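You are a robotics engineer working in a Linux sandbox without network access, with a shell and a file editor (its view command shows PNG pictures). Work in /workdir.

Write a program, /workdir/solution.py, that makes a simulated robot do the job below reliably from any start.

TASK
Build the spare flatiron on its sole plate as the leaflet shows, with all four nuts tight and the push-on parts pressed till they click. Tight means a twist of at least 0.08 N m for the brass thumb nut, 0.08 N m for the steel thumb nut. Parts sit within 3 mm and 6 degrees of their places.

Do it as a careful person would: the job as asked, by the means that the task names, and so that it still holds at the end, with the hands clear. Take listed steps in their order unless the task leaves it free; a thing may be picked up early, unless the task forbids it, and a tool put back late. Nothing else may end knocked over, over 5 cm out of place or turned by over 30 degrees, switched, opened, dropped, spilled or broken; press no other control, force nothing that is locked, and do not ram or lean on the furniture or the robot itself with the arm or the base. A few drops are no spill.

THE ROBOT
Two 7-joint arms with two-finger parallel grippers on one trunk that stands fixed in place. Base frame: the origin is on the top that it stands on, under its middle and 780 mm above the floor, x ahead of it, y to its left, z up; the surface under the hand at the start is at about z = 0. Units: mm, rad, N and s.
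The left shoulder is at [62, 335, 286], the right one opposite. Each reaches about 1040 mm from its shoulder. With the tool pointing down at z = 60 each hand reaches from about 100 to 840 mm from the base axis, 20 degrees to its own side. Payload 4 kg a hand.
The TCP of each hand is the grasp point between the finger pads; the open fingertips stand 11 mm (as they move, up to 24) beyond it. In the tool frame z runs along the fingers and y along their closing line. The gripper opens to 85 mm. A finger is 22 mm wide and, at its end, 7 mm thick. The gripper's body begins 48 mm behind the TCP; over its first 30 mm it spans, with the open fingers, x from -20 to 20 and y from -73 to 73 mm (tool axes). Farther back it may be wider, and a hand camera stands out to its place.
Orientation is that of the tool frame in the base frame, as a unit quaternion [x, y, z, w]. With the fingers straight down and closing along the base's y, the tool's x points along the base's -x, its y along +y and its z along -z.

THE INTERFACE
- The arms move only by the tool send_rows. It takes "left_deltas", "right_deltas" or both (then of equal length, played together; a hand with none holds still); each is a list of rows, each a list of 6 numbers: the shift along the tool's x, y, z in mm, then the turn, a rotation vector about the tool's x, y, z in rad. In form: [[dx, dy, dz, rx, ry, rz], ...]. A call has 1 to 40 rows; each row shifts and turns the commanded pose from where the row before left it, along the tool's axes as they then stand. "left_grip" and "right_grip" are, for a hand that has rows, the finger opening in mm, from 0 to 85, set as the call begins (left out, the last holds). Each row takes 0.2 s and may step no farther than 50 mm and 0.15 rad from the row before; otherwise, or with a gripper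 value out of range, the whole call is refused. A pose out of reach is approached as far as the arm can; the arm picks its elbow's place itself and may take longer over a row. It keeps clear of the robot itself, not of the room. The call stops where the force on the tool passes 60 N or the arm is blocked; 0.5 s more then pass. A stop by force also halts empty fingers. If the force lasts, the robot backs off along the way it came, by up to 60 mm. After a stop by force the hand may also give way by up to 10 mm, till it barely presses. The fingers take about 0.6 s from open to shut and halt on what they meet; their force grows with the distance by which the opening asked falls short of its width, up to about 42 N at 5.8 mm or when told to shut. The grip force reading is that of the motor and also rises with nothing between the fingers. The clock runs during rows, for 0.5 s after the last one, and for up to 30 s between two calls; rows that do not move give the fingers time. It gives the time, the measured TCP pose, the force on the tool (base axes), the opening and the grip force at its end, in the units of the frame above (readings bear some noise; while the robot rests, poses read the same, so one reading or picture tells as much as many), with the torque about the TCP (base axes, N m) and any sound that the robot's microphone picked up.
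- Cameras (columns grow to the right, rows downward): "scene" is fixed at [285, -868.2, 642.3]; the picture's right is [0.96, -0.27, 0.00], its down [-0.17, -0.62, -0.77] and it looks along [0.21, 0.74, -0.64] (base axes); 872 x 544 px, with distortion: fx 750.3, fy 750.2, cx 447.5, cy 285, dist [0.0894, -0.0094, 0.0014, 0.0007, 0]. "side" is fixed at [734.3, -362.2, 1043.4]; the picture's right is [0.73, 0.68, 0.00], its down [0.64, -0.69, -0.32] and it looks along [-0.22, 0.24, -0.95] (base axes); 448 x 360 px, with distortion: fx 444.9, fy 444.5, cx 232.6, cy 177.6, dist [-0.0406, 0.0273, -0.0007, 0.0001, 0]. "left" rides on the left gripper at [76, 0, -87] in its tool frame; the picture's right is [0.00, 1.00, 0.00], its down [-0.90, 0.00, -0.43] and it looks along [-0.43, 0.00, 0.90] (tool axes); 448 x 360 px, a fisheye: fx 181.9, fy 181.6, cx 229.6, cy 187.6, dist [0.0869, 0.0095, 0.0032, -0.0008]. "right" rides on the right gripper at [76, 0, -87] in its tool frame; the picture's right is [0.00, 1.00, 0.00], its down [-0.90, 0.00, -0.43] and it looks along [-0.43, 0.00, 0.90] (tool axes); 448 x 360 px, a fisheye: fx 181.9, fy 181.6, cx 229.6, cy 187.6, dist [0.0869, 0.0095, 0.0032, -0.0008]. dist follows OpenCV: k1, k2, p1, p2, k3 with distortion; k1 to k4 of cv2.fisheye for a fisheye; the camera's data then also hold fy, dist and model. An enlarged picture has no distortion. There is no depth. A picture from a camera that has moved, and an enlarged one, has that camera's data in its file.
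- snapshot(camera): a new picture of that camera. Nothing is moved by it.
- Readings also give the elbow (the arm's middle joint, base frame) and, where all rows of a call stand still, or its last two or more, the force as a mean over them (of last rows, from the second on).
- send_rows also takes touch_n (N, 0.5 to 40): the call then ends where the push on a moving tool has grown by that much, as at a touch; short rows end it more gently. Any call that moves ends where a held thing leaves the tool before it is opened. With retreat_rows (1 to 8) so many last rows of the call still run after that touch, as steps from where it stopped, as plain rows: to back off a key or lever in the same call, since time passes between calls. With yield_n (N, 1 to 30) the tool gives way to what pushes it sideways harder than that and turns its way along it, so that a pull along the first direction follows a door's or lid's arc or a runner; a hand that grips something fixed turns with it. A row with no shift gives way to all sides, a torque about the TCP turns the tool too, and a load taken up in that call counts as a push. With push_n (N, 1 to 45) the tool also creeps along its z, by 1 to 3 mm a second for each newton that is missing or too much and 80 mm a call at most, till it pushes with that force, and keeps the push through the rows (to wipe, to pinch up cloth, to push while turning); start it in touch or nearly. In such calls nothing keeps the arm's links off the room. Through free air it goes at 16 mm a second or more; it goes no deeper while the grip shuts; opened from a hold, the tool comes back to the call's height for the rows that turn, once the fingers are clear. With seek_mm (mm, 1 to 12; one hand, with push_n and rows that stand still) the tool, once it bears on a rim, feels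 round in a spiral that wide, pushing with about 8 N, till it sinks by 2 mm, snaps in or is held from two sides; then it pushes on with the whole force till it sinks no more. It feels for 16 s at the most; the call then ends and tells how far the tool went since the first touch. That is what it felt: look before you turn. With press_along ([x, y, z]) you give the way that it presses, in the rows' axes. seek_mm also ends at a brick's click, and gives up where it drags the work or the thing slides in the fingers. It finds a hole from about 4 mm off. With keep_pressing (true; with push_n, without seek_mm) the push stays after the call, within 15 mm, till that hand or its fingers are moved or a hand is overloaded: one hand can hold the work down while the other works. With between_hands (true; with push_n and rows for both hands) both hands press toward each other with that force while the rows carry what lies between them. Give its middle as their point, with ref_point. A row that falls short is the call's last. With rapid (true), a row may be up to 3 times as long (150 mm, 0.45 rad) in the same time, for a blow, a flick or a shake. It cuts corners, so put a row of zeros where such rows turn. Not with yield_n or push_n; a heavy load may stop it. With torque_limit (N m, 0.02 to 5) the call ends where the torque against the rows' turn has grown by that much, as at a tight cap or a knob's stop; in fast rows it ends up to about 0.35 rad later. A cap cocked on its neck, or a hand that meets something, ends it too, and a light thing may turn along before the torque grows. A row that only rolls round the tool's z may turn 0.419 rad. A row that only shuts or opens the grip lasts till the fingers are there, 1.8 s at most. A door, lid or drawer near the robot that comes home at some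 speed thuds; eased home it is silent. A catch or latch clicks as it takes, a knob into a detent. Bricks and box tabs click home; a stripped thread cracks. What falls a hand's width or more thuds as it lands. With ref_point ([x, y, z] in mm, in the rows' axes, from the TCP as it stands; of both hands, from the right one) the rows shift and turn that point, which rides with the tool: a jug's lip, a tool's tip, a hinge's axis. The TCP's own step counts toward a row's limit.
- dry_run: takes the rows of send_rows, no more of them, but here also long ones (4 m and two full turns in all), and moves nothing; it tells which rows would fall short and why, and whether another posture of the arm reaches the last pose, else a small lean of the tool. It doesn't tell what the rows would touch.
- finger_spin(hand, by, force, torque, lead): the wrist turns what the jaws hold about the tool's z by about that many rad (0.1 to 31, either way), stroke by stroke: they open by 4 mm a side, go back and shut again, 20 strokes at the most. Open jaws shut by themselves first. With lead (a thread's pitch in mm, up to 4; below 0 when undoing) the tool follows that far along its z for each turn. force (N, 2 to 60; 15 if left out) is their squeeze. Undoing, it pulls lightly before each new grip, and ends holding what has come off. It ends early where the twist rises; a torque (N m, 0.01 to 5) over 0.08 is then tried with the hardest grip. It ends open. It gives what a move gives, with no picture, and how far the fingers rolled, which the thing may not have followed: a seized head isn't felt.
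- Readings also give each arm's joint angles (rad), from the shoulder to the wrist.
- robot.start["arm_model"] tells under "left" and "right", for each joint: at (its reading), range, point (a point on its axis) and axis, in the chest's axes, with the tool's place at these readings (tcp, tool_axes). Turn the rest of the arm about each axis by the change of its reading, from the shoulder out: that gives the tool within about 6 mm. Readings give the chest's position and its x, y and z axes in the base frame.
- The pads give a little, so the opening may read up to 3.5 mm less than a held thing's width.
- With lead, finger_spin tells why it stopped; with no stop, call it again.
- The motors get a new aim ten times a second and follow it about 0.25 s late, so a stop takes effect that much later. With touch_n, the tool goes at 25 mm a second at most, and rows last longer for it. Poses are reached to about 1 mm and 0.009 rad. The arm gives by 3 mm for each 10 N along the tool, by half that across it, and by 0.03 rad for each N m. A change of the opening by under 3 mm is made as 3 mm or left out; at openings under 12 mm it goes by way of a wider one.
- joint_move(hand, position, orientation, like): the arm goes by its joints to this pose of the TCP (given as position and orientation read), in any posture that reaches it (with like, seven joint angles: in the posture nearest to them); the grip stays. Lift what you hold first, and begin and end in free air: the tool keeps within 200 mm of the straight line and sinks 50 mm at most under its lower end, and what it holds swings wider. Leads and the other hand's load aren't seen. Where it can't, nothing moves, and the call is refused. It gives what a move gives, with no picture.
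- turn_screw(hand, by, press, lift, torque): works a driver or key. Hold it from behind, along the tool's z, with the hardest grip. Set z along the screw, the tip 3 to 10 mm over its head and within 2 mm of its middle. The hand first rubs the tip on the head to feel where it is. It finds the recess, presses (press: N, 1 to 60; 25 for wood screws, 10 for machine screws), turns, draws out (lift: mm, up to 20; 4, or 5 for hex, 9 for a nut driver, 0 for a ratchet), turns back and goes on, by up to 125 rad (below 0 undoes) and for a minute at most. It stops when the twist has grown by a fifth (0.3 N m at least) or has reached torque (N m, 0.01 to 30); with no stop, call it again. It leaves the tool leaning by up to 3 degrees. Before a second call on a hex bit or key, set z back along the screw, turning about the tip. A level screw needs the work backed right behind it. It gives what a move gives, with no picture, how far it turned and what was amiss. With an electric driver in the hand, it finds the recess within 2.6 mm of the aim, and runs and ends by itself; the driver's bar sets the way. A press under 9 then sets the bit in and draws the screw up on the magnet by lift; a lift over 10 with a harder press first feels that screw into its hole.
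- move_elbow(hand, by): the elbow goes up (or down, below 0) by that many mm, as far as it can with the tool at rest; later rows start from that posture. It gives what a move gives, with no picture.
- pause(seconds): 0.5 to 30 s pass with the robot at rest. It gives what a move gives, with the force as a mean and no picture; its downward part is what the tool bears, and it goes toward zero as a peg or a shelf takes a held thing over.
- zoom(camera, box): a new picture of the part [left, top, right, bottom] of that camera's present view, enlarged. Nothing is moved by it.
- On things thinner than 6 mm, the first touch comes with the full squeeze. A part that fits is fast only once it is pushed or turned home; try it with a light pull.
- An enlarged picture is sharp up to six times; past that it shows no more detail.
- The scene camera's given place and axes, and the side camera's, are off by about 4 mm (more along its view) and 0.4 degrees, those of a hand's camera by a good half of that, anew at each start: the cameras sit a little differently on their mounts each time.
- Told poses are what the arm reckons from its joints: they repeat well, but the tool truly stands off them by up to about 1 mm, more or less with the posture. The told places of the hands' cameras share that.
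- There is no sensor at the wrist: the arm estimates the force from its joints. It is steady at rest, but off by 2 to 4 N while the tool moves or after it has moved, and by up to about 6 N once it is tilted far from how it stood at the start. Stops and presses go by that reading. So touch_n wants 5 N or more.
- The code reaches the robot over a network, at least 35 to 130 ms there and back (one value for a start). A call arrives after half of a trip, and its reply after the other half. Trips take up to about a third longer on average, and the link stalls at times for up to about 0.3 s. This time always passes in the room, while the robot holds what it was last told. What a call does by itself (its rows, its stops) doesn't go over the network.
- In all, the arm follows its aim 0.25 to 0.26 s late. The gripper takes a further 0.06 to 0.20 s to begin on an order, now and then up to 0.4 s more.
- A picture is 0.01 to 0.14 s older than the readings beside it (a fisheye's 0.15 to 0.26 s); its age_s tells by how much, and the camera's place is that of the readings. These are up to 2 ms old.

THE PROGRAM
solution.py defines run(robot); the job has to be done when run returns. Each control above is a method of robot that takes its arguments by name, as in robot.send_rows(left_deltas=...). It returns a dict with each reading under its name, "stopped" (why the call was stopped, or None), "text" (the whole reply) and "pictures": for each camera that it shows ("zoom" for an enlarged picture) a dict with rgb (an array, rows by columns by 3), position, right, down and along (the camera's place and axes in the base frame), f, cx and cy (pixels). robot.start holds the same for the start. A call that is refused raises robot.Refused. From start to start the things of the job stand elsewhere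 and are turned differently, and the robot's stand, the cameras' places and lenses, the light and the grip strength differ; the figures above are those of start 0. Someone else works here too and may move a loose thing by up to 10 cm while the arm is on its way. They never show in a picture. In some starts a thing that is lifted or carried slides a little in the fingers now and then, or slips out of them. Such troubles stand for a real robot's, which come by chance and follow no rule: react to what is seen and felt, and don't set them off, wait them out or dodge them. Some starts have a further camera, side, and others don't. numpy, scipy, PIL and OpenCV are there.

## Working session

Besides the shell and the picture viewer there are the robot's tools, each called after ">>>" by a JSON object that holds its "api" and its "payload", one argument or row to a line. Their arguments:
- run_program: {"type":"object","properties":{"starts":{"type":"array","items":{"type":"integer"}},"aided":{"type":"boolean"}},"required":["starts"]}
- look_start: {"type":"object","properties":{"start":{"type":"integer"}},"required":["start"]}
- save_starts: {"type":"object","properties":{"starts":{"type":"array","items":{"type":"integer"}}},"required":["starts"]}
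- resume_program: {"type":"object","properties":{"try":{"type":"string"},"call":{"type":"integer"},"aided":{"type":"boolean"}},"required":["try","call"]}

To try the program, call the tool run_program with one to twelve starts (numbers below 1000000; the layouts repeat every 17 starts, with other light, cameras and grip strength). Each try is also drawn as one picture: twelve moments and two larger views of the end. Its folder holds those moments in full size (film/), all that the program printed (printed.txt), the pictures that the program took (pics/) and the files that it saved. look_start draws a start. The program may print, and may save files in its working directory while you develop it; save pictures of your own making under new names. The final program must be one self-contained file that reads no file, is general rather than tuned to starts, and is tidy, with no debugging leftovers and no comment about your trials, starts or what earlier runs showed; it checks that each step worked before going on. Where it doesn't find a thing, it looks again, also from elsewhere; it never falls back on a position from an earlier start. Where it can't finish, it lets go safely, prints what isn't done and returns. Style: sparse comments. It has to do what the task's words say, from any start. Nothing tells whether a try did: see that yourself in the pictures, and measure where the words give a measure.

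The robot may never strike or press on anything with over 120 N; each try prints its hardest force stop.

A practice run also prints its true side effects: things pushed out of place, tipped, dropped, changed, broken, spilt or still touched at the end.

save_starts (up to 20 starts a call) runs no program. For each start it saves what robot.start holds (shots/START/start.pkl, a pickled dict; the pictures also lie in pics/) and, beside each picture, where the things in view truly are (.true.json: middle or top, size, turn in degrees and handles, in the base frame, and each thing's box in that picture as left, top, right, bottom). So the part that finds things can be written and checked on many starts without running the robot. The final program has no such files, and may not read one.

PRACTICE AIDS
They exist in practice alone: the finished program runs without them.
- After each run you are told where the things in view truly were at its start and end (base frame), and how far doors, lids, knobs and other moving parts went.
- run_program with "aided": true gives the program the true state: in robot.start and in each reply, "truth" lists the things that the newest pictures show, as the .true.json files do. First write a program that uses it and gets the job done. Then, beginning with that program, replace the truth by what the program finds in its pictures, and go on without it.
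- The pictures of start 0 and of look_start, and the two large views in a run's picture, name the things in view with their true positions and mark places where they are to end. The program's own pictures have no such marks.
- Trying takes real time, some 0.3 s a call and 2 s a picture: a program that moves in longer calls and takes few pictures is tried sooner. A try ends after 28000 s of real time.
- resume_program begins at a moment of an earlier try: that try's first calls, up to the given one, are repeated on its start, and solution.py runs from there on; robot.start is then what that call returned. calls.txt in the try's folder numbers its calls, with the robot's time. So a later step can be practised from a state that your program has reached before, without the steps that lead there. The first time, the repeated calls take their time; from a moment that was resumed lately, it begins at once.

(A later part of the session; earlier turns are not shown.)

```bash
cd /workdir && cat src/e_plan.py src/g_scout.py
```

```text
PITCHES = rad(np.array([0, 12, -12, 23, -23, 33, -33, 39, -39, 45, -45, 51, -51, 56, -56]))
HEADINGS = rad(np.arange(0, 360, 15))
SLACK, GAP = 10, 1.0


def lifted(T, height):
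    return moved(T, (0, 0, height))


def backed(T, distance):
    return T @ shift(0, 0, -distance)


def between(A, B, long_way, step):
    """Poses from A to B with the hand's lean and heading changing evenly."""
    leans = [swing(-Z, T[:3, 2]) for T in (A, B)]
    a, b = (heading(S.T @ T[:3, 0]) for S, T in zip(leans, (A, B)))
    d = wrap(b - a)
    d -= long_way * np.copysign(2 * np.pi, d)
    u, v = map(rotvec, leans)
    n = int(max(np.linalg.norm((B - A)[:3, 3]) / step, (abs(d) + np.linalg.norm(v - u)) / 0.135)) + 1
    return np.array([pose(turn(u + t * (v - u)) @ downward(a + t * d), (A + t * (B - A))[:3, 3])
                     for t in np.linspace(0, 1, n + 1)])


def arch(heights):
    """The lowest concave line over these heights."""
    out, k = np.array(heights, float), np.arange(len(heights))
    for i in k:
        for j in k[i + 2:]:
            out[i:j] = np.maximum(out[i:j], np.interp(k[i:j], [i, j], [heights[i], heights[j]]))
    return out


class Grasp:
    def __init__(self, body, hold, T, merit):
        self.body, self.hold, self.merit = body, hold, merit
        self.inner = inv(body.pose) @ T
        self.opening = min(hold.width + SLACK, 85)
        self.arm = self.goal = None

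    @property
    def spin(self):
        """The turn about a round part's axis that makes like grasps on it the same."""
        if self.body.kind.turns:
            return np.eye(4)
        way = self.inner[:3, 2]
        return pose(turn(Z, -heading(way if np.hypot(*way[:2]) > 0.02 else self.inner[:3, 1])))

    @property
    def pose(self):
        return self.body.pose @ self.inner

    @property
    def sink(self):
        """How far the fingertips reach below the part's base."""
        ends = [(x, y * self.hold.width / 2, tip(self.hold.width)) for x in (PAD_HALF, -PAD_HALF) for y in (1, -1)]
        return -carry(self.inner, ends)[:, 2].min()


class World:
    """The board, all that is known to stand on or round it, and the ways between."""

    def __init__(self, arms, T):
        self.arms, self.board, self.bodies, self.shunned = arms, Body(BOARD, T), [], []
        hx, hy = BOARD_HALF + [5, 10]
        behind = Shape(500).loft([ring(oblong(260, 150, 1, 1) + [0, hy + 175], -9),
                                  ring(oblong(260, 90, 1, 1) + [0, hy + 235], 310)])
        behind.prism(oblong(150, hy + 200, 1, 1) + [hx + 220, 200], -9, 110)
        behind.prism(oblong(200, 150, 1, 1) + [hx - 50, hy + 220], -9, 110)
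        self.behind = Body(Kind('surroundings', behind, []), T)
        post = Kind('arm base', Shape(500).lathe([(58, 0), (58, 340)], n=12), [])
        self.posts = [Body(post, shift(*arm.shoulder[:2], 0)) for arm in arms]

    @property
    def floors(self):
        """The heights of the table, the board and the rests on it."""
        return self.board.pose[2, 3] + np.array([-BOARD_THICKNESS, 0, SOLE_THICKNESS])

    def floor(self, points, margin=1.2):
        local = carry(inv(self.board.pose), points)
        top = self.board.pose[2, 3]
        return np.where((np.abs(local[..., :2]) < BOARD_HALF + margin).all(-1), top, top - BOARD_THICKNESS)

    def clearance(self, poses, balls, skip=(), cap=8.0, bodies=None):
        """For each pose, how far the balls that ride with it stay from everything."""
        points = carry_all(poses, balls[:, :3]) if balls.ndim == 2 else balls[..., :3]
        radii = np.broadcast_to(balls[..., 3], points.shape[:2])
        gaps = np.full(radii.shape, float(cap))
        for body in [self.board, self.behind, *self.posts, *self.bodies] if bodies is None else bodies:
            if body in skip:
                continue
            if body is self.board:
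                gaps = np.minimum(gaps, points[..., 2] - radii - body.pose[2, 3] + BOARD_THICKNESS)
            corners = carry(body.pose, body.shape.corners)
            near = points[..., 2] - radii < corners[:, 2].max() + cap
            for k in (0, 1):
                near &= (points[..., k] + radii > corners[:, k].min() - cap) & (points[..., k] - radii < corners[:, k].max() + cap)
            if near.any():
                gaps[near] = np.minimum(gaps[near], body.shape.distance(carry(inv(body.pose), points[near])) - radii[near])
        return gaps.min(1)

    def postures(self, arm, poses):
        """The best joint angles for each pose, and their merit (below 0: none will do)."""
        q, room, elbow, wrist = arm.solve(poses)
        merit = np.minimum(room, 0.55) + 0.45 - 0.22 * np.abs(np.tile(SWIVELS, 2)) - 0.12 * (q[..., 5] < 0)
        merit -= np.maximum(0, 0.3 - np.abs(q[..., 5]))
        good = room > 0.09
        links = [wrist[good] + t * (elbow - wrist)[good] for t in (0.2, 0.45, 0.7, 1)] + [(elbow[good] + arm.shoulder) / 2]
        balls = np.concatenate([np.stack(links, 1), np.full((good.sum(), 5, 1), 65.0)], -1)
        good[good] = (self.clearance(None, balls, bodies=[self.behind]) > 0) & (balls[..., 2].min(1) > 170)
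        merit = np.where(good, np.maximum(merit, 0.01), -1)
        i, k = np.arange(len(poses)), merit.argmax(1)
        return q[i, k], merit[i, k], elbow[i, k]

    def route(self, arm, goal, balls, skip, step):
        """Paths from the hand to the goal, as low as is safe, the likelier first."""
        options = []
        for long_way in (0, 1):
            path = between(arm.aim, goal, long_way, step)
            room = arm.solve(path, SWIVELS[3:6])[1]
            room = room[:, :3] if arm.reading('joint angles')[5] > 0 else room[:, 3:]
            q7 = arm.solve(path, [0.0])[0][:, 0, 6]
            jumps = np.abs(np.diff(q7)).max() > 2
            options.append((jumps + (room.max(1).min() < 0.05) + 0.5 * long_way, path))
        for _, path in sorted(options, key=lambda o: o[0]):
            raises = np.r_[0:100:10, 100:260:25]
            grid = np.array([lifted(T, h) for T in path for h in raises])
            low = (carry_all(grid, balls[:, :3])[..., 2] - balls[:, 3]).min(1) < self.floors[1] + 26
            tight = (low | (self.clearance(grid, balls, skip, 15) < 14)).reshape(len(path), -1)
            need = np.where(tight, np.r_[raises[1:], raises[-1]], 0).max(1)
            need = np.maximum(need, np.maximum(np.r_[need[1:], 0], np.r_[0, need[:-1]]))
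            over = [lifted(T, h) for T, h in zip(path, arch(need))]
            yield over[:1] * (2 if need[0] else 0) + over[1:] + ([over[-1], goal] if need[-1] else [])

    def grasps(self, body, wanted, shallow):
        """Ways to pinch the body; wanted(hold, way) picks by the way the hand points, in the part's axes."""
        R, found = body.pose[:3, :3], []
        for hold in body.kind.holds:
            if hold.line is None:
                level = unit(np.cross(Z, R[:, 2])) if body.tilt > 0.05 else unit(np.cross(R[:, 2], X))
                lines = [turn(R[:, 2], a) @ level for a in HEADINGS]
            else:
                lines = [R @ hold.line, -R @ hold.line]
            for line in lines:
                if abs(line[2]) > 0.55:
                    continue
                down = unit(line * line[2] - Z)
                ways = [turn(line, a) @ down for a in PITCHES]
                if abs(line @ R[:, 2]) < 0.01 and body.tilt < 0.7:
                    ways = [-R[:, 2]] + [w for w in ways if angle(w, -R[:, 2]) > 0.05]
                for way in ways:
                    if wanted(hold, way @ R):
                        found += self.pad_places(body, hold, np.c_[np.cross(line, way), line, way], shallow)
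        return found

    def pad_places(self, body, hold, R, shallow):
        """For a hand turned to R, the best depth at each offset along the pads' width."""
        middle = carry(body.pose, hold.middle)
        x, _, z = ((carry(body.pose, hold.patch) - middle) @ R).T
        s, e = np.meshgrid(np.arange(-12, 12.1, 2), np.arange(-2, 14.1, 0.5), indexing='ij')
        inside = (np.abs(x - s[..., None]) < PAD_HALF - 0.4) & (z < e[..., None] - 0.2)
        n = np.maximum(inside.sum(-1), 1)
        mx, mz = inside @ x / n, inside @ z / n
        cover = np.sqrt(12 * np.maximum(inside @ (x * x + z * z) / n - mx * mx - mz * mz, 0))
        bite = np.minimum(e - mz, PAD_HALF - np.abs(mx - s))
        ends = [(a, side * (hold.width / 2 + b), 0) for a in (-PAD_HALF, 0, PAD_HALF) for side in (1, -1)
                for b in (0, SLACK / 2, SLACK / 2 + PAD_THICK)]
        ends = middle + (np.stack([s, 0 * s, e], -1)[..., None, :] + ends) @ R.T
        sink = -carry(inv(body.pose), ends)[..., 2].min(-1)
        good = (ends[..., 2] - self.floor(ends) > GAP).all(-1) & (cover > 3.5) & (bite > 1.1)
        merit = np.minimum(cover, 16) / 4 + np.minimum(bite, 5) / 1.5 - np.abs(s) / 15 - e / 50
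        merit = np.where(good, merit - shallow * np.maximum(sink + GAP, 0), -99)
        return [Grasp(body, hold, pose(R, middle + R @ [s[i, j], 0, e[i, j] - tip(hold.width)]), merit[i, j])
                for i, j in enumerate(merit.argmax(1)) if merit[i, j] > 0]

    def rate(self, arm, poses, grasp, skip=(), lift=0.0):
        """The merit of standing at each pose with the fingers parted (-99: not possible)."""
        merit = self.postures(arm, poses)[1]
        good = merit > 0
        above = np.array([lifted(T, lift) if lift else backed(T, 45) for T in poses[good]]).reshape(-1, 4, 4)
        merit[good] = np.minimum(merit[good], self.postures(arm, above)[1])
        good = merit > 0
        balls = gripper_balls(grasp.opening, grasp.hold.width)
        free = np.zeros(len(poses))
        ground = self.clearance(poses[good], balls, bodies=[self.board])
        body = self.clearance(poses[good], balls[balls[:, 3] > 5], bodies=[self.board]) - 2
        free[good] = np.min([self.clearance(poses[good], balls, [self.board, *skip], 5), body, np.where(ground > 0.5, 5, 0)], 0)
        return np.where(good & (free > 0.6), 4 * merit + 2 * np.sqrt(np.maximum(free, 0)), -99)

    def best_goal(self, arm, grasp, goals, lift):
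        """The merit of the best pose among goals(grasp), and that pose."""
        places, bonus = goals(grasp)
        merits = self.rate(arm, places @ grasp.inner, grasp, [grasp.body], lift) + bonus
        return merits.max(), places[merits.argmax()]

    def choose(self, grasps, goals, active, lift):
        """The best of the grasps, with an arm and a goal; goals(grasp) gives poses of the part and their bonus."""
        options = []
        for arm in self.arms:
            for hold in dict.fromkeys(g.hold for g in grasps):
                same = [g for g in grasps if g.hold is hold]
                poses = np.array([g.pose for g in same])
                for g, T, merit in zip(same, poses, self.rate(arm, poses, same[0])):
                    if merit > 0:
                        ease = (arm is active) * (1.2 - 0.35 * apart(arm.aim, T)[1]) - 1.2 * angle(T[:3, 2], -Z)
                        ease += 2.5 * (arm is self.arms[0])
                        ease -= 3 * sum(a is arm and apart(F, T)[0] < 25 and apart(F, T)[1] < 0.5 for a, F in self.shunned)
                        options.append((g.merit + merit + ease, arm, g))
        best, seen = (-50, None), {}
        for merit, arm, g in sorted(options, key=lambda o: -o[0]):
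            if merit + 8.5 < best[0] or len(seen) > 200:
                break
            key = arm.side, ((g.spin @ g.inner).round(2) + 0.0).tobytes()
            if key not in seen:
                worth, goal = self.best_goal(arm, g, goals, lift)
                seen[key] = worth, goal @ inv(g.spin)
            if merit + seen[key][0] > best[0]:
                best = merit + seen[key][0], (g, arm, seen[key][1] @ g.spin)
        if best[1] is None:
            return None
        g, g.arm, g.goal = best[1]
        return g


class Mover:
    """Takes the hands about, one at a time; held is the grasp in the active one."""

    def __init__(self, rig, world):
        self.rig, self.world, self.active, self.held = rig, world, None, None

    def park(self, arm):
        side = np.sign(arm.shoulder[1])
        T = pose(downward(side * 0.4), arm.shoulder + [300, side * 130, 45])
        if apart(arm.aim, T)[0] > 20:
            self.travel(arm, T)

    def take_over(self, arm):
        if arm is not self.active:
            for other in self.rig.arms:
                if other is not arm:
                    self.park(other)
            self.active = arm

    def travel(self, arm, goal, grip=None, still=0):
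        """Takes the hand to the goal, over whatever lies between."""
        width = max(arm.width, grip or 0)
        balls, skip = gripper_balls(5 * round(width / 5), 5 * round(min(arm.width, grip or 85) / 5)), []
        if self.held:
            body = self.held.body
            load = np.c_[carry(inv(self.held.inner), body.kind.balls[:, :3]), np.ones(len(body.kind.balls))]
            balls, skip = np.vstack([balls, load]), [body]
        if grip is not None and abs(grip - arm.width) > 3:
            raised = np.array([lifted(arm.aim, h) for h in range(0, 150, 10)])
            k = np.argmax(self.world.clearance(raised, balls) > 4)
            if k:
                self.go(arm, raised[k], step=20)
        self.mind_elbow(arm)
        posture = self.world.postures(arm, goal[None])[0][0]
        change = np.abs(posture - arm.reading('joint angles'))
        if abs(posture[1]) < 0.3:
            change[:3] *= 0.4
        step = 24 if self.held else 45
        if self.held or change.max() < 1.0:
            for path in self.world.route(arm, goal, balls, skip, step):
                if arm.can_follow(path):
                    return self.go(arm, *path, grip=grip, step=step, still=still)
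        height = 60 + max(carry(b.pose, b.shape.corners)[:, 2].max() for b in self.world.bodies if b not in skip)
        start, end = (lifted(T, max(0, height - (carry(T, balls[:, :3])[:, 2] - balls[:, 3]).min())) for T in (arm.aim, goal))
        if start[2, 3] > arm.aim[2, 3] or grip is not None:
            self.go(arm, start, grip=grip, step=step)
        if not arm.swing_to(end, posture):
            raise Trouble('the arm found no way')
        self.go(arm, goal, step=step, still=still)

    def mind_elbow(self, arm):
        arm.raise_elbow(self.world.postures(arm, arm.aim[None])[2][0, 2])

    def holding(self):
        return self.held is not None and self.active.width > self.held.hold.width - 5

    def go(self, arm, *poses, **options):
        reply = arm.move(*poses, **options)
        if self.held and not self.holding():
            raise Trouble('the part left the fingers')
        if reply['stopped'] or apart(arm.pose, poses[-1])[0] > 6:
            raise Trouble(reply['stopped'] or 'the hand fell short')

    def vantage(self, arm, hover, offsets, balls, skip=()):
        """Of the poses at these offsets (hand's axes) from the hover, those that the hand can take."""
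        poses = np.array([lifted(T, max(0, hover[2, 3] - T[2, 3])) for T in (hover @ shift(*o) for o in offsets)])
        halfway = np.array([moved(T, (hover - T)[:3, 3] / 2) for T in poses])
        free = np.minimum(*(self.world.clearance(p, balls, skip) for p in (poses, halfway)))
        return poses[(self.world.postures(arm, poses)[1] > 0) & (free > 3)]


class Scout(Mover):
    """Keeps track of the board, the iron (the fixed bodies) and the loose parts."""

    def __init__(self, rig):
        super().__init__(rig, World(rig.arms, sight_board(rig)))
        self.sole = Body(SOLE, self.world.board.pose @ SOLE_PLACE)
        self.fixed, self.leads, self.gains = [self.sole, Body(JIG, self.world.board.pose)], [], np.ones(3)
        self.world.bodies, self.surveys = list(self.fixed), 0

    def prepare(self):
        """Calibrates each hand's camera, over the board if the fingers do not stand out where the hand is."""
        for arm in self.rig.arms:
            if not arm.calibrate():
                self.take_over(arm)
                self.travel(arm, pose(downward(0), carry(self.world.board.pose, (0, -30, 220))))
                if not arm.calibrate():
                    raise Hopeless(f'the {arm.side} camera does not show the fingers')

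    @property
    def loose(self):
        return [body for body in self.world.bodies if body not in self.fixed]

    def screens(self, *but):
        return [(b.shape, b.pose, 0.3) for b in self.world.bodies if b not in but]

    def look(self, arm, point, radius):
        view = arm.look(point, radius)
        if view:
            view.gains = self.gains
        return [view] if view else []

    def stereo(self, point, radius, distance, axis=(0, 0, 0)):
        """Two enlarged pictures of the place from well apart; with an axis, from along it."""
        leans = [turn(turn(Z, a) @ X, tilt) for tilt in (0.15, 0.35, 0.55) for a in HEADINGS[::2]]
        poses = np.array([pose(L @ downward(a), point) for L in leans for a in HEADINGS[::2]]) @ shift(-20, 0, -distance)
        rays = unit((poses @ MOUNT)[:, :3, 3] - point)
        sight = np.concatenate([point + rays[:, None] * np.arange(30, 150, 10)[:, None], np.full((len(rays), 12, 1), 12)], -1)
        worth = self.world.clearance(None, sight, cap=0) / 5 - 3 * np.arccos(rays[:, 2]) ** 2 + 6 * np.minimum(np.abs(rays @ axis), 0.62)
        worth -= 99 * (self.world.clearance(poses, gripper_balls(85, 0), cap=20) < 15)
        pairs = 6 * np.minimum(np.arccos(np.clip(rays @ rays.T, -1, 1)), 0.8)
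        pairs -= 0.5 * np.arccos(np.clip(poses[:, :3, 0] @ poses[:, :3, 0].T, -1, 1))
        options = []
        for arm in self.rig.arms:
            merit = self.world.postures(arm, poses)[1]
            merit = np.where(merit > 0, merit, -99) + worth
            way = np.array([0.3 * twist + distance / 500 for distance, twist in (apart(arm.aim, T) for T in poses)])
            total = pairs + merit + (merit - way)[:, None]
            options.append((total.max() + 0.6 * (arm is self.active) + 0.6 * (arm is self.rig.arms[0]), arm,
                            np.unravel_index(total.argmax(), total.shape)))
        merit, arm, pair = max(options, key=lambda o: o[0])
        if merit < -50:
            return self.stereo(point, radius, distance + 50, axis) if distance < 200 else []
        self.take_over(arm)
        views = []
        for T in poses[list(pair)]:
            self.travel(arm, T, grip=85, still=3)
            views += self.look(arm, point, radius)
        return views

    def survey(self):
        """Looks over the board and round it; each time with other, and more, views."""
        world, views, more = self.world, [], min(self.surveys, 2)
        self.surveys += 1
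        low, high = -BOARD_HALF - [70 + 50 * more, 65], BOARD_HALF + [70 + 50 * more, 20]
        for i, x in enumerate(np.linspace(low[0] + 110, high[0] - 110, 4 + more)):
            for y in np.linspace(high[1] - 110 + 25 * more, low[1] + 115 - 25 * more, 2 + (more > 0))[::(-1) ** i]:
                views += self.stereo(carry(world.board.pose, (x, y, 0)), 125, 235)
        T = fit(BOARD.shape, world.board.pose, views, (20, 14, 10, 7, 4, 3, 2, 1, 1), [20, 20, 0.3, 1e-4, 1e-4, 0.03])
        self.displace([world.board, world.behind, *self.fixed], T @ inv(world.board.pose))
        self.gains = balance(views, T)
        for view in views:
            view.gains = self.gains
        say('survey', T[:3, 3], np.degrees(heading(T[:3, 0])), support(BOARD.shape, T, views), support(SOLE.shape, self.sole.pose, views), self.gains * 255)  #dev
        world.bodies, self.leads = list(self.fixed), []
        self.review(views, (low, high), False)

    @staticmethod
    def displace(bodies, change):
        for body in bodies:
            body.pose = change @ body.pose

    def review(self, views, region, on_top):
        """Adds what the views show of the parts that are not surely known."""
        needed = Counter(step.kind for step in LEAFLET.values())
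        wanted = needed - Counter(b.kind for b in self.world.bodies if b.sure or b in self.fixed)
        found, leads = search(views, self.world, wanted.elements(), region, on_top)
        self.world.bodies += found
        self.leads += leads
        for body in found:
            body.sure = body.kind.large
        report('review', found, leads, views, self.screens(*found))  #dev
        return found

    def look_round(self, point, radius, axis=(0, 0, 0)):
        """Renews what is known to lie within the radius of the point."""
        views = self.stereo(point, radius + 15, 45 + 1.5 * radius, axis)
        if len(views) < 2:
            return views, []
        self.leads = [b for b in self.leads if np.linalg.norm(b.middle - point) > 0.4 * radius]
        for body in self.loose:
            if np.linalg.norm(body.middle - point) < radius and len(showing(views, body, 5)) == 2:
                screens = self.screens(body)
                if not body.sure or support(body.shape, refined(body, views, screens, self.world.floors, 3), views, screens, 0.8) < 0.35:
                    self.world.bodies.remove(body)
                    self.leads += [body] * int(not body.sure and np.linalg.norm(body.middle - point) > 0.4 * radius)
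        middle = carry(inv(self.world.board.pose), point)[:2]
        return views, self.review(views, (middle - radius - 10, middle + radius + 10), True)

    def examine(self, body):
        """Makes sure from close by what lies where the body was seen, and which way round."""
        if body.kind.large:
            return self.look_round(body.middle, 125)
        lying = body.kind.socket and abs(body.pose[2, 2]) < 0.7
        views, found = self.look_round(body.middle, 35, body.pose[:3, 2] * bool(lying))
        for part in found:
            wrong = upside_down(part, views) if part.kind.socket else part.kind is SPACER and part.tilt > np.pi / 2
            part.sure = wrong is not None and len(showing(views, part, part.kind.radius)) == 2 and part.score > 0.38
            if wrong:
                part.pose = flipped(part.kind, part.pose)

    def find(self, kind):
        """A loose part of this kind, as seen from close by."""
        for renew in range(5):
            if renew == 2:
                self.look_round(carry(self.sole.pose, (0, 0, 30)), 125)
            elif renew:
                self.survey()
            for _ in range(5):
                options = [b for b in self.loose + self.leads if b.kind is kind]
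                if not options:
                    break
                body = max(options, key=lambda b: (b.sure, b in self.loose, b.score))
                if body.sure:
                    return body
                self.leads = [b for b in self.leads if b is not body]
                self.examine(body)
        raise Hopeless(f'no {kind.name} is to be seen')


def sight_board(rig):
    """The board's rough pose, from all cameras; the hands draw aside if it does not show."""
    pictures = rig.robot.start['pictures']
    for _ in range(3):
        T = find_board([View(picture, told_camera(picture)) for picture in pictures.values()])
        if T is not None:
            return T
        for arm in rig.arms:
            arm.move(moved(arm.aim, (0, 60 * np.sign(arm.shoulder[1]), 40)), still=3)
        pictures = {name: rig.call('snapshot', camera=name)['pictures'][name] for name in pictures}
    raise Hopeless('the board is not to be seen')
```

```bash
cd /workdir && cat src/h_job.py src/z_run.py
```

```text
class Builder(Scout):
    def __init__(self, rig):
        super().__init__(rig)
        self.built, self.clicks, self.adrift, self.threaded, self.tried = {}, 0, 0, False, []

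    def seat_of(self, step):
        return (self.built[step.host] if step.host else self.sole).pose @ step.seat

    @property
    def clicked(self):
        return self.rig.clicks > self.clicks

    def observe(self, arm, kind, T):
        if kind.large:
            spots = [((x, 0, kind.size[2] * (0.5 if kind is HANDLE else 1)), 46 if kind is HANDLE else 40) for x in (48, -52)]
        else:
            spots = [(kind.middle, kind.radius + 9)]
        return [view for point, radius in spots for view in self.look(arm, carry(T, point), radius)]

    def views_from(self, arm, body, hover, opening):
        """Pictures of the body from beside the hover pose and from it."""
        balls = gripper_balls(5 * round(opening / 5), 25)
        aside = self.vantage(arm, hover, [(-55, 0, -10), (0, 50, -10), (0, -50, -10), (0, 0, -60)], balls)
        self.take_over(arm)
        views = []
        for k, T in enumerate([*aside[:1], hover]):
            if k:
                self.go(arm, T, still=3)
            else:
                self.travel(arm, T, grip=opening, still=3)
            views += self.observe(arm, body.kind, body.pose)
        return views

    # Planning

    def plan_seat(self, step, body):
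        kind = body.kind
        straight = kind.turns or kind.fit == 'screw' or body.tilt < 0.7

        def wanted(hold, way):
            return hold is kind.holds[0] and (angle(way, -Z) < 0.01 if straight else 0.6 < angle(way, -Z) < 1.6)

        def goals(grasp):
            spins = [0, np.pi][:kind.turns] or HEADINGS
            return np.array([self.seat_of(step) @ pose(turn(Z, a)) @ grasp.spin for a in spins]), 0

        grasps = [g for g in self.world.grasps(body, wanted, 9) if g.sink < 0.05 - GAP]
        return self.world.choose(grasps, goals, self.active, step.rise + 12)

    def spots(self, body):
        """Free places on the board, well within reach."""
        world = self.world
        hx, hy = BOARD_HALF - 45 - 0.4 * body.kind.radius
        places = carry(world.board.pose, [(x, y, 0) for x in np.arange(-hx, hx, 20) for y in np.arange(-hy, hy, 20)])
        free = np.min([b.shape.distance(carry(inv(b.pose), places + [0, 0, 4])) for b in world.bodies if b is not body], 0)
        away = np.linalg.norm(places - self.sole.pose[:3, 3], axis=1)
        chosen = []
        for k in np.argsort(away / 12 - np.minimum(free - body.kind.radius, 45)):
            if len(chosen) < 4 and all(np.linalg.norm(places[k] - c) > 70 for c in chosen):
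                chosen.append(places[k])
        return chosen

    def spare_goals(self, body, R):
        """For a grasp, the free places at which it can put the part down turned to R, and their bonus."""
        kind, world = body.kind, self.world
        places = np.array([resting(kind, turn(Z, a) @ R, p) for p in self.spots(body) for a in HEADINGS[::2]])
        free = world.clearance(places, kind.balls, bodies=[b for b in world.bodies if b is not body], cap=20)
        bonus = np.where(free > 12, -0.2 * (np.arange(len(places)) // 12), -99)
        if abs(R[2, 2]) < 0.5:
            ways = unit(-places[:, :3, 2] - Z)
            lines = unit(np.cross(ways, Z))
            hands = np.array([pose(np.c_[np.cross(y, z), y, z], T[:3, 3]) for y, z, T in zip(lines, ways, places)])
            bonus += 5 * np.max([world.postures(arm, hands @ pose(turn(Z, a)))[1]
                                 for arm in self.rig.arms for a in (0, np.pi)], 0) - 5

        def goals(grasp):
            here, width = places @ grasp.spin, grasp.hold.width
            ends = [(x, y * width / 2, tip(width)) for x in (PAD_HALF, -PAD_HALF) for y in (1, -1)]
            drop = max(0, world.floors[1] + GAP - carry(here[0] @ grasp.inner, ends)[:, 2].min())
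            return np.array([lifted(T, drop) for T in here]), bonus - 0.1 * drop - 99 * (drop > 4)

        return goals

    def plan_move(self, body, R):
        """A grasp and a free place to put the part down, turned to R."""
        def wanted(hold, way):
            if body.kind.turns == 0:
                return abs(angle(way, -Z) - angle(R[2], Z)) < 1.0 and (hold.line is None or abs(R[2, 2]) < 0.5)
            return abs(hold.line @ R[2]) < 0.1 and angle(R @ way, -Z) < 1.0

        grasps = self.world.grasps(body, wanted, 0.5 * (R[2, 2] > 0.9))
        return self.world.choose(grasps, self.spare_goals(body, R), self.active, 30)

    def plan(self, step, body):
        """The next grasp, and whether it takes the part to its seat; if not, nearer to upright or to a handier place."""
        grasp = self.plan_seat(step, body)
        if grasp:
            return grasp, True
        now = at_rest(body.kind, body.pose[:3, :3])[2, 2]
        for R in sorted(rests(body.kind), key=lambda R: -R[2, 2]):
            grasp = self.plan_move(body, R) if R[2, 2] > now - 0.1 else None
            if grasp:
                return grasp, False
        raise Trouble('there is no way to grasp it')

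    # Picking and putting down

    def hover(self, grasp):
        depth = (carry(inv(grasp.inner), grasp.body.shape.corners)[:, 2]).min()
        return backed(grasp.pose, np.clip(tip(grasp.hold.width) - depth + 14, 30, 65))

    def measure(self, grasp):
        """Brings the hand over the part and fits its pose anew."""
        body, screens = grasp.body, self.screens(grasp.body)
        views = self.views_from(grasp.arm, body, self.hover(grasp), grasp.opening)
        found = Body(body.kind, refined(body, views, screens, self.world.floors, 6))
        score = credit(found, views, screens)
        say('measure', body.kind.name, found.middle - body.middle, np.degrees(rotvec(found.pose[:3, :3] @ body.pose[:3, :3].T)), score, np.degrees(found.tilt))  #dev
        show('pick ' + body.kind.name, views, [(body, found.pose)])  #dev
        if score < 0.3:
            raise Trouble('the part is not where it was')
        body.pose = found.pose

    def pick(self, grasp):
        arm, body, hold = grasp.arm, grasp.body, grasp.hold
        self.go(arm, self.hover(grasp), backed(grasp.pose, 25), grip=grasp.opening)
        for force in (8, 12):
            arm.move(grasp.pose, step=5, touch_n=force)
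            if apart(arm.pose, grasp.pose)[0] < 2:
                arm.grip(0)
                break
        say('grip', arm.width, arm.reading('finger_force'), arm.reading('contact_force'), (inv(grasp.pose) @ arm.pose)[:3, 3])  #dev
        if abs(arm.width - hold.width) > 3.5:
            arm.grip(grasp.opening)
            arm.move(self.hover(grasp), step=15)
            raise Trouble('the fingers did not close on the part')
        held = inv(arm.pose) @ body.pose
        line = held[:3, :3] @ hold.line if hold.line is not None else unit(Y - held[:3, 2] * held[1, 2])
        R = swing(line * np.sign(line[1]), Y) @ held[:3, :3]
        grasp.inner = inv(pose(R, carry(held, hold.middle) * [1, 0, 1] - R @ hold.middle))
        self.held = grasp

    def check_hold(self):
        """Fits the part's pose in the hand; tells whether it still sits as it was taken."""
        grasp = self.held
        arm, body, was, pivot = grasp.arm, grasp.body, inv(grasp.inner), grasp.hold.middle
        views = self.observe(arm, body.kind, arm.pose @ was)
        for view in views:
            view.camera, view.screens = arm.mount, [(view.screens[0][0], np.eye(4), 0.6)]
        fits = [fit(body.shape, was, views, reaches + (2, 1.5, 1, 0.7, 0.5, 0.5), spread, pivot=pivot)
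                for reaches, spread in (((), [0.6, 0.3, 0.4, 0.006, 0.02, 0.006]), ((7, 5, 4, 3), [2, 0.3, 2, 0.006, 0.15, 0.006]))]
        scores = [support(body.shape, T, views) for T in fits]
        slid = scores[1] > scores[0] + 0.12
        T = fits[int(slid)]
        for F, s in zip(fits, scores): say('  held', carry(F, pivot) - carry(was, pivot), np.degrees(rotvec(F[:3, :3] @ was[:3, :3].T)), s, arm.width)  #dev
        show('held ' + body.kind.name, views, [(body, T)])  #dev
        if max(scores) > 0.3:
            grasp.inner = inv(T)
        distance, twist = apart(T @ shift(*pivot), was @ shift(*pivot))
        return max(scores) > 0.3 and distance < 2 and twist < 0.09

    def let_go(self):
        grasp, self.held = self.held, None
        grasp.body.pose = grasp.arm.pose @ inv(grasp.inner)
        grasp.arm.move(grip=grasp.opening, still=2)
        self.go(grasp.arm, self.hover(grasp), step=15)

    def put_down(self):
        grasp = self.held
        arm, body = grasp.arm, grasp.body
        self.travel(arm, lifted(grasp.goal, 20) @ grasp.inner, still=3)
        self.check_hold()
        target = lifted(grasp.goal, -4) @ grasp.inner
        self.go(arm, lifted(target, 18), step=10)
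        for force in (6, 9):
            arm.move(target, step=3, touch_n=force)
            if arm.pose[2, 3] < target[2, 3] + 7:
                break
        say('put down', (arm.pose @ inv(grasp.inner) - grasp.goal)[:3, 3], arm.reading('contact_force'))  #dev
        self.let_go()
        place = np.r_[body.middle[:2], self.world.floor(body.middle)]
        body.pose, body.sure = resting(body.kind, at_rest(body.kind, body.pose[:3, :3]), place), False

    def set_aside(self):
        """Puts the held part down at a free place, upright if that can be done."""
        grasp, options = self.held, [(-20, self.held.body.pose)]
        for R in rests(grasp.body.kind):
            merit, goal = self.world.best_goal(grasp.arm, grasp, self.spare_goals(grasp.body, R), 30)
            options.append((merit + 5 * R[2, 2], goal))
        grasp.goal = max(options, key=lambda o: o[0])[1]
        self.put_down()

    def recover(self, body):
        """Gets the hand empty and clear, and looks afresh round where the part was last."""
        arm, point = self.active or self.rig.arms[0], body and body.middle
        arm.move(grip=None if self.held else arm.width + 8, still=5)
        if self.held and not self.holding():
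            point = carry(arm.pose @ inv(self.held.inner), body.kind.middle)
            point[2], self.held = self.world.floors[1] + 15, None
        arm.move(lifted(arm.aim, 15 if self.held else 40), step=10, touch_n=20)
        if self.held:
            self.set_aside()
            point = body.middle
        if body:
            body.sure = False
            if body in self.world.bodies and np.linalg.norm(body.middle - point) > 30:
                self.world.bodies.remove(body)
            self.look_round(point, 125)

    # Seating

    def aim_at_pins(self, step, spin):
        """Looks at the pins from both sides and fits the pose of the part that bears them."""
        grasp = self.held
        arm, body = grasp.arm, grasp.body
        host = self.built[step.host] if step.host else self.sole
        hover = lifted(self.seat_of(step) @ spin, step.rise + 12) @ grasp.inner
        out = 28 + (body.kind.size[1] if body.kind.large else grasp.hold.width) * 0.65
        offsets = [(0, out, 0), (0, -out, 0), (-out, 0, 0), (0, out, -30), (0, -out, -30), (0, 0, -50)]
        places = self.vantage(arm, hover, offsets, gripper_balls(grasp.opening, grasp.hold.width), [body])[:2]
        views = []
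        for k, T in enumerate(sorted(places, key=lambda T: apart(T, arm.aim)[0])):
            if k:
                self.go(arm, T, step=24, still=3)
            else:
                self.travel(arm, T, still=3)
            pins = carry(host.pose, step.pins - [0, 0, 4])
            if np.linalg.norm(pins[0] - pins[-1]) < 40:
                pins = [pins.mean(0)]
            for view in [view for pin in pins for view in self.look(arm, pin, 16 if len(step.pins) == len(pins) else 26)]:
                view.screens.append((body.shape, view.tool @ inv(grasp.inner), 1.0))
                views.append(view)
        screens, pivot = self.screens(host, body), step.pins.mean(0)
        spread = [1.5, 1.5, 0.7, 1e-4, 1e-4, 0.01 if len(step.pins) > 1 else 1e-4]
        fits = [fit(host.shape, host.pose, views, wide + (2.5, 2, 1.5, 1, 0.7, 0.5, 0.4), spread, screens=screens, pivot=pivot)
                for wide in ((), (8, 6, 4, 3))]
        score, T = max(((support(host.shape, T, views, screens) - 0.1 * k, T) for k, T in enumerate(fits)), key=lambda f: f[0])
        say('pins', carry(T, pivot) - carry(host.pose, pivot), np.degrees(rotvec(T[:3, :3] @ host.pose[:3, :3].T)), score, len(views))  #dev
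        show('pins ' + body.kind.name, views, [(host, T)], screens)  #dev
        if score < 0.3:
            self.adrift += 1
            raise Trouble('its pins are not where they were')
        self.displace(self.fixed, T @ inv(host.pose))

    def seat(self, step):
        """Lowers the held part over its pins and lets go once it is on them."""
        grasp = self.held
        arm, kind = grasp.arm, step.kind
        spin = pose((inv(self.seat_of(step)) @ grasp.goal)[:3, :3])
        for last in (False, True):
            self.aim_at_pins(step, spin)
            home = self.seat_of(step) @ spin
            self.go(arm, lifted(home, step.rise + 8) @ grasp.inner, step=24, still=3)
            if not self.check_hold():
                raise Trouble('the part slid in the fingers')
            self.go(arm, lifted(home, step.rise + 3) @ grasp.inner, step=4)
            deep = 2.0 if kind.fit == 'loose' else step.rise - 2.5
            for force in (6, 10):
                arm.move(lifted(home, -4) @ grasp.inner, step=4, touch_n=force)
                height = (arm.pose @ inv(grasp.inner) - home)[2, 3]
                say('touch', (arm.pose @ inv(grasp.inner) - home)[:3, 3], arm.reading('contact_force'))  #dev
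                if height < deep:
                    break
            if kind.fit == 'push' and height < step.rise + 1 and not self.clicked:
                arm.press((8, 16, 24))
                height = (arm.pose @ inv(grasp.inner) - home)[2, 3]
            if not self.holding():
                raise Trouble('the part left the fingers')
            if self.clicked or height < deep or last and height < step.rise - (0.5 if kind.fit == 'push' else 3):
                return self.let_go()
            self.go(arm, lifted(home, step.rise + 12) @ grasp.inner, step=6)
        raise Trouble('it does not go over its pins')

    def is_on(self, step, body, highest):
        """Whether the part is on its pins, the right way round, and at most so far above its seat."""
        T = inv(self.seat_of(step)) @ body.pose
        yaw = wrap(body.kind.turns * heading(T[:3, 0])) / max(body.kind.turns, 1)
        return np.hypot(*T[:2, 3]) < 2.8 and -3 < T[2, 3] < highest and max(angle(T[:3, 2], Z), abs(yaw)) < 0.1

    def over(self, body, width, lift):
        """The handiest arm and downward pose with the fingertips so far over the part's top, or as near as is free."""
        top = carry(body.pose, (0, 0, 64 if body.kind is HANDLE else body.kind.size[2])) + (tip(width) + lift) * Z
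        raises = np.repeat([0, 15, 30, 45, 60] if lift else [0], len(HEADINGS))
        poses = np.array([pose(downward(a), top + h * Z) for a, h in zip(np.resize(HEADINGS, len(raises)), raises)])
        free = self.world.clearance(poses, gripper_balls(width, width), [] if lift else [body], 8) / 2 - raises / 20
        options = []
        for arm in self.rig.arms:
            merit = 2 * self.world.postures(arm, poses)[1] + free - [0.4 * apart(arm.aim, T)[1] for T in poses]
            options.append((merit.max() + (arm is self.active), arm, poses[merit.argmax()]))
        return max(options, key=lambda o: o[0])[1:]

    def inspect(self, step, body, arm, hover, opening):
        """Fits the pose of a part that should be on its pins; gives its height over its seat."""
        views, screens = self.views_from(arm, body, hover, opening), self.screens(body)
        seat = self.seat_of(step)
        if body.kind.turns != 1:
            spin = heading((inv(seat) @ body.pose)[:3, 0])
            seat = seat @ pose(turn(Z, np.pi * round(spin / np.pi) if body.kind.turns else spin))
        lean = 1e-3 if body.kind.fit == 'screw' else 0.02
        fits = [fit(body.shape, T, views, (3, 2.5, 2, 1.5, 1, 0.7, 0.5, 0.5), [1.5, 1.5, 3, lean, lean, 0.02], screens=screens)
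                for T in (seat, lifted(seat, 2.5), lifted(seat, 5), pose(seat[:3, :3], body.pose[:3, 3]))]
        score, body.pose = max(((support(body.shape, T, views, screens), T) for T in fits), key=lambda f: f[0])
        say('inspect', (body.pose - seat)[:3, 3], np.degrees(rotvec(body.pose[:3, :3] @ seat[:3, :3].T)), score)  #dev
        show('inspect ' + body.kind.name, views, [(body, body.pose)], screens)  #dev
        seen = score > 0.3 and self.is_on(step, body, step.rise)
        if not seen and not self.clicked:
            raise Trouble('it is not on its pins')
        body.pose = pose(seat[:3, :3], (body.pose if seen else seat)[:3, 3])
        return (body.pose - seat)[2, 3]

    def press_home(self, body):
        """Presses on the part's top with the shut fingertips."""
        arm, T = self.over(body, 0, 0)
        self.take_over(arm)
        self.travel(arm, lifted(T, 45), grip=0, still=3)
        self.go(arm, lifted(T, 8), step=10, still=2)
        arm.move(lifted(T, -8), step=3, touch_n=6)
        say('top', (arm.pose - T)[:3, 3])  #dev
        if not self.clicked:
            arm.press((12, 22, 32, 40, 47, 53))
        self.go(arm, lifted(T, 25), step=10)

    def fasten(self, step, body):
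        """Checks that a part that is not a nut sits down, pressing it till it clicks where it has to."""
        for presses in range(3):
            height = self.inspect(step, body, *self.over(body, 50, 20), 50)
            if step.kind.fit == 'loose' or self.clicked or presses == 2:
                break
            self.press_home(body)
        if height > 2.5 and not self.clicked:
            raise Trouble('it stands too high')

    # Tightening

    def plan_strokes(self, body, hub, balls):
        """The arm, the first heading and the length of the longest strokes that meet nothing."""
        yaws = np.arange(63) * 2 * np.pi / 63
        poses = np.array([pose(downward(-a), hub) for a in yaws])
        free = np.min([self.world.clearance(p, balls, [body]) for p in (poses, poses + shift(0, 0, 12) - np.eye(4))], 0) > 2
        options = []
        for arm in self.rig.arms:
            q, room = (v[:, 0] for v in arm.solve(poses, [0.0])[:2])
            good = np.tile(free & (room > 0.45), 2)
            for k in range(len(yaws)):
                n = min(np.argmin(np.r_[good[k:], False]) - 1, 28)
                merit = n + 12 * (arm is self.rig.arms[0]) - abs(q[(k + n // 2) % len(yaws), 6])
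                if n > 5:
                    options.append((merit, arm, -yaws[k], n * yaws[1]))
        if not options:
            raise Trouble('there is no room to turn the nut')
        return max(options, key=lambda o: o[0])[1:]

    def tighten(self, step, body):
        """Runs the nut down. It is tight once it stays at its seat while the gripping fingers slip round it."""
        width, seat = step.kind.holds[0].width, self.seat_of(step)
        opening, level = width + 8, seat[2, 3] + 2 + tip(width)
        arm, yaw, stroke = self.plan_strokes(body, np.r_[body.pose[:2, 3], level], gripper_balls(opening, width))
        say('strokes', arm.side, np.degrees(yaw), stroke)  #dev
        hover = pose(downward(yaw), np.r_[body.pose[:2, 3], level + step.kind.size[2] + 14])
        height = self.inspect(step, body, arm, hover, opening)
        for _ in range(5):
            start, last = pose(downward(yaw), np.r_[body.pose[:2, 3], level]), height < 2
            self.go(arm, start, step=6)
            due, gone = 2 * np.pi * (1.6 if last else height / THREAD - 0.3), 0.0
            while gone < due:
                turned = arm.roll(start, stroke, 0.3, width - 3)
                arm.roll(start @ pose(turn(Z, turned)), -turned, 0.3, opening)
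                self.mind_elbow(arm)
                gone += max(turned, 0.3)
                nut_truth(self, arm, body, last)  #dev
            if last:
                arm.roll(start, min(stroke, 0.9), 0.06, 0)
                arm.move(grip=opening, still=4)
            self.go(arm, lifted(arm.aim, hover[2, 3] - level), step=15)
            before, height = height, self.inspect(step, body, arm, hover, opening)
            self.threaded = height < 4
            say('nut', before, height, gone / 2 / np.pi)  #dev
            if last and before - height < THREAD * gone / (2 * np.pi) - 0.9:
                return
        raise Trouble('it does not come tight')

    # The job

    def advance(self, step, body):
        """Takes the part one move nearer to its seat; tells whether it is on its pins."""
        if self.is_on(step, body, 2.5 if step.kind.fit == 'loose' else step.rise - 1):
            return True
        for again in (False, True):
            grasp, direct = self.plan(step, body)
            self.tried = [(grasp.arm, grasp.pose)]
            distance, twist = apart(grasp.arm.aim, self.hover(grasp))
            if not again or distance > 25 or twist > 0.4:
                self.measure(grasp)
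        say('plan', direct, grasp.arm.side, 'w', grasp.hold.width, 'tool', grasp.pose[:3, 2], 'sink', grasp.sink, 'goal', (grasp.goal @ grasp.inner)[:3, [0, 2]].T.ravel())  #dev
        self.pick(grasp)
        if direct:
            self.seat(step)
        else:
            self.put_down()
        return direct

    def build(self, name):
        step, body, trouble = LEAFLET[name], None, None
        self.clicks, self.adrift, self.threaded, self.world.shunned = self.rig.clicks, 0, False, []
        for _ in range(14):
            fast = self.clicked or self.threaded
            try:
                if trouble:
                    self.recover(None if fast else body)
                    trouble = None
                if self.adrift > 1:
                    self.adrift = 0
                    self.survey()
                if not fast:
                    body = None
                    body = self.find(step.kind)
                if fast or self.advance(step, body):
                    (self.tighten if step.kind.fit == 'screw' else self.fasten)(step, body)
                    self.built[name] = body
                    self.fixed.append(body)
                    return
            except Trouble as error:
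                trouble, self.world.shunned, self.tried = str(error), self.world.shunned + self.tried, []
                say('TROUBLE', name, trouble[:150])  #dev
        raise Hopeless(trouble or 'it cannot be brought upright')

    def withdraw(self):
        """Puts down whatever is held and takes both hands clear."""
        if self.holding():
            try:
                self.set_aside()
            except Trouble:
                self.active.move(lifted(self.active.aim, -200), step=5, touch_n=8)
                self.active.grip(self.active.width + 15)
        self.held = None
        for arm in sorted(self.rig.arms, key=lambda arm: arm is not self.active):
            try:
                self.park(arm)
            except Trouble:
                arm.move(lifted(arm.aim, 100), step=10, touch_n=20)


def run(robot):
    rig, builder, reason = Rig(robot), None, None
    try:
        builder = Builder(rig)
        builder.prepare()
        for name in LEAFLET:
            checkpoint(name, builder)  #dev
            builder.build(name)
    except (Hopeless, Trouble, robot.Refused) as error:
        reason = error
    if builder:
        checkpoint('end', builder)  #dev
        builder.withdraw()
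    left = [name for name in LEAFLET if not builder or name not in builder.built]
    print(f'Not done: {", ".join(left)} ({reason}).' if left else 'The iron is built.')
```

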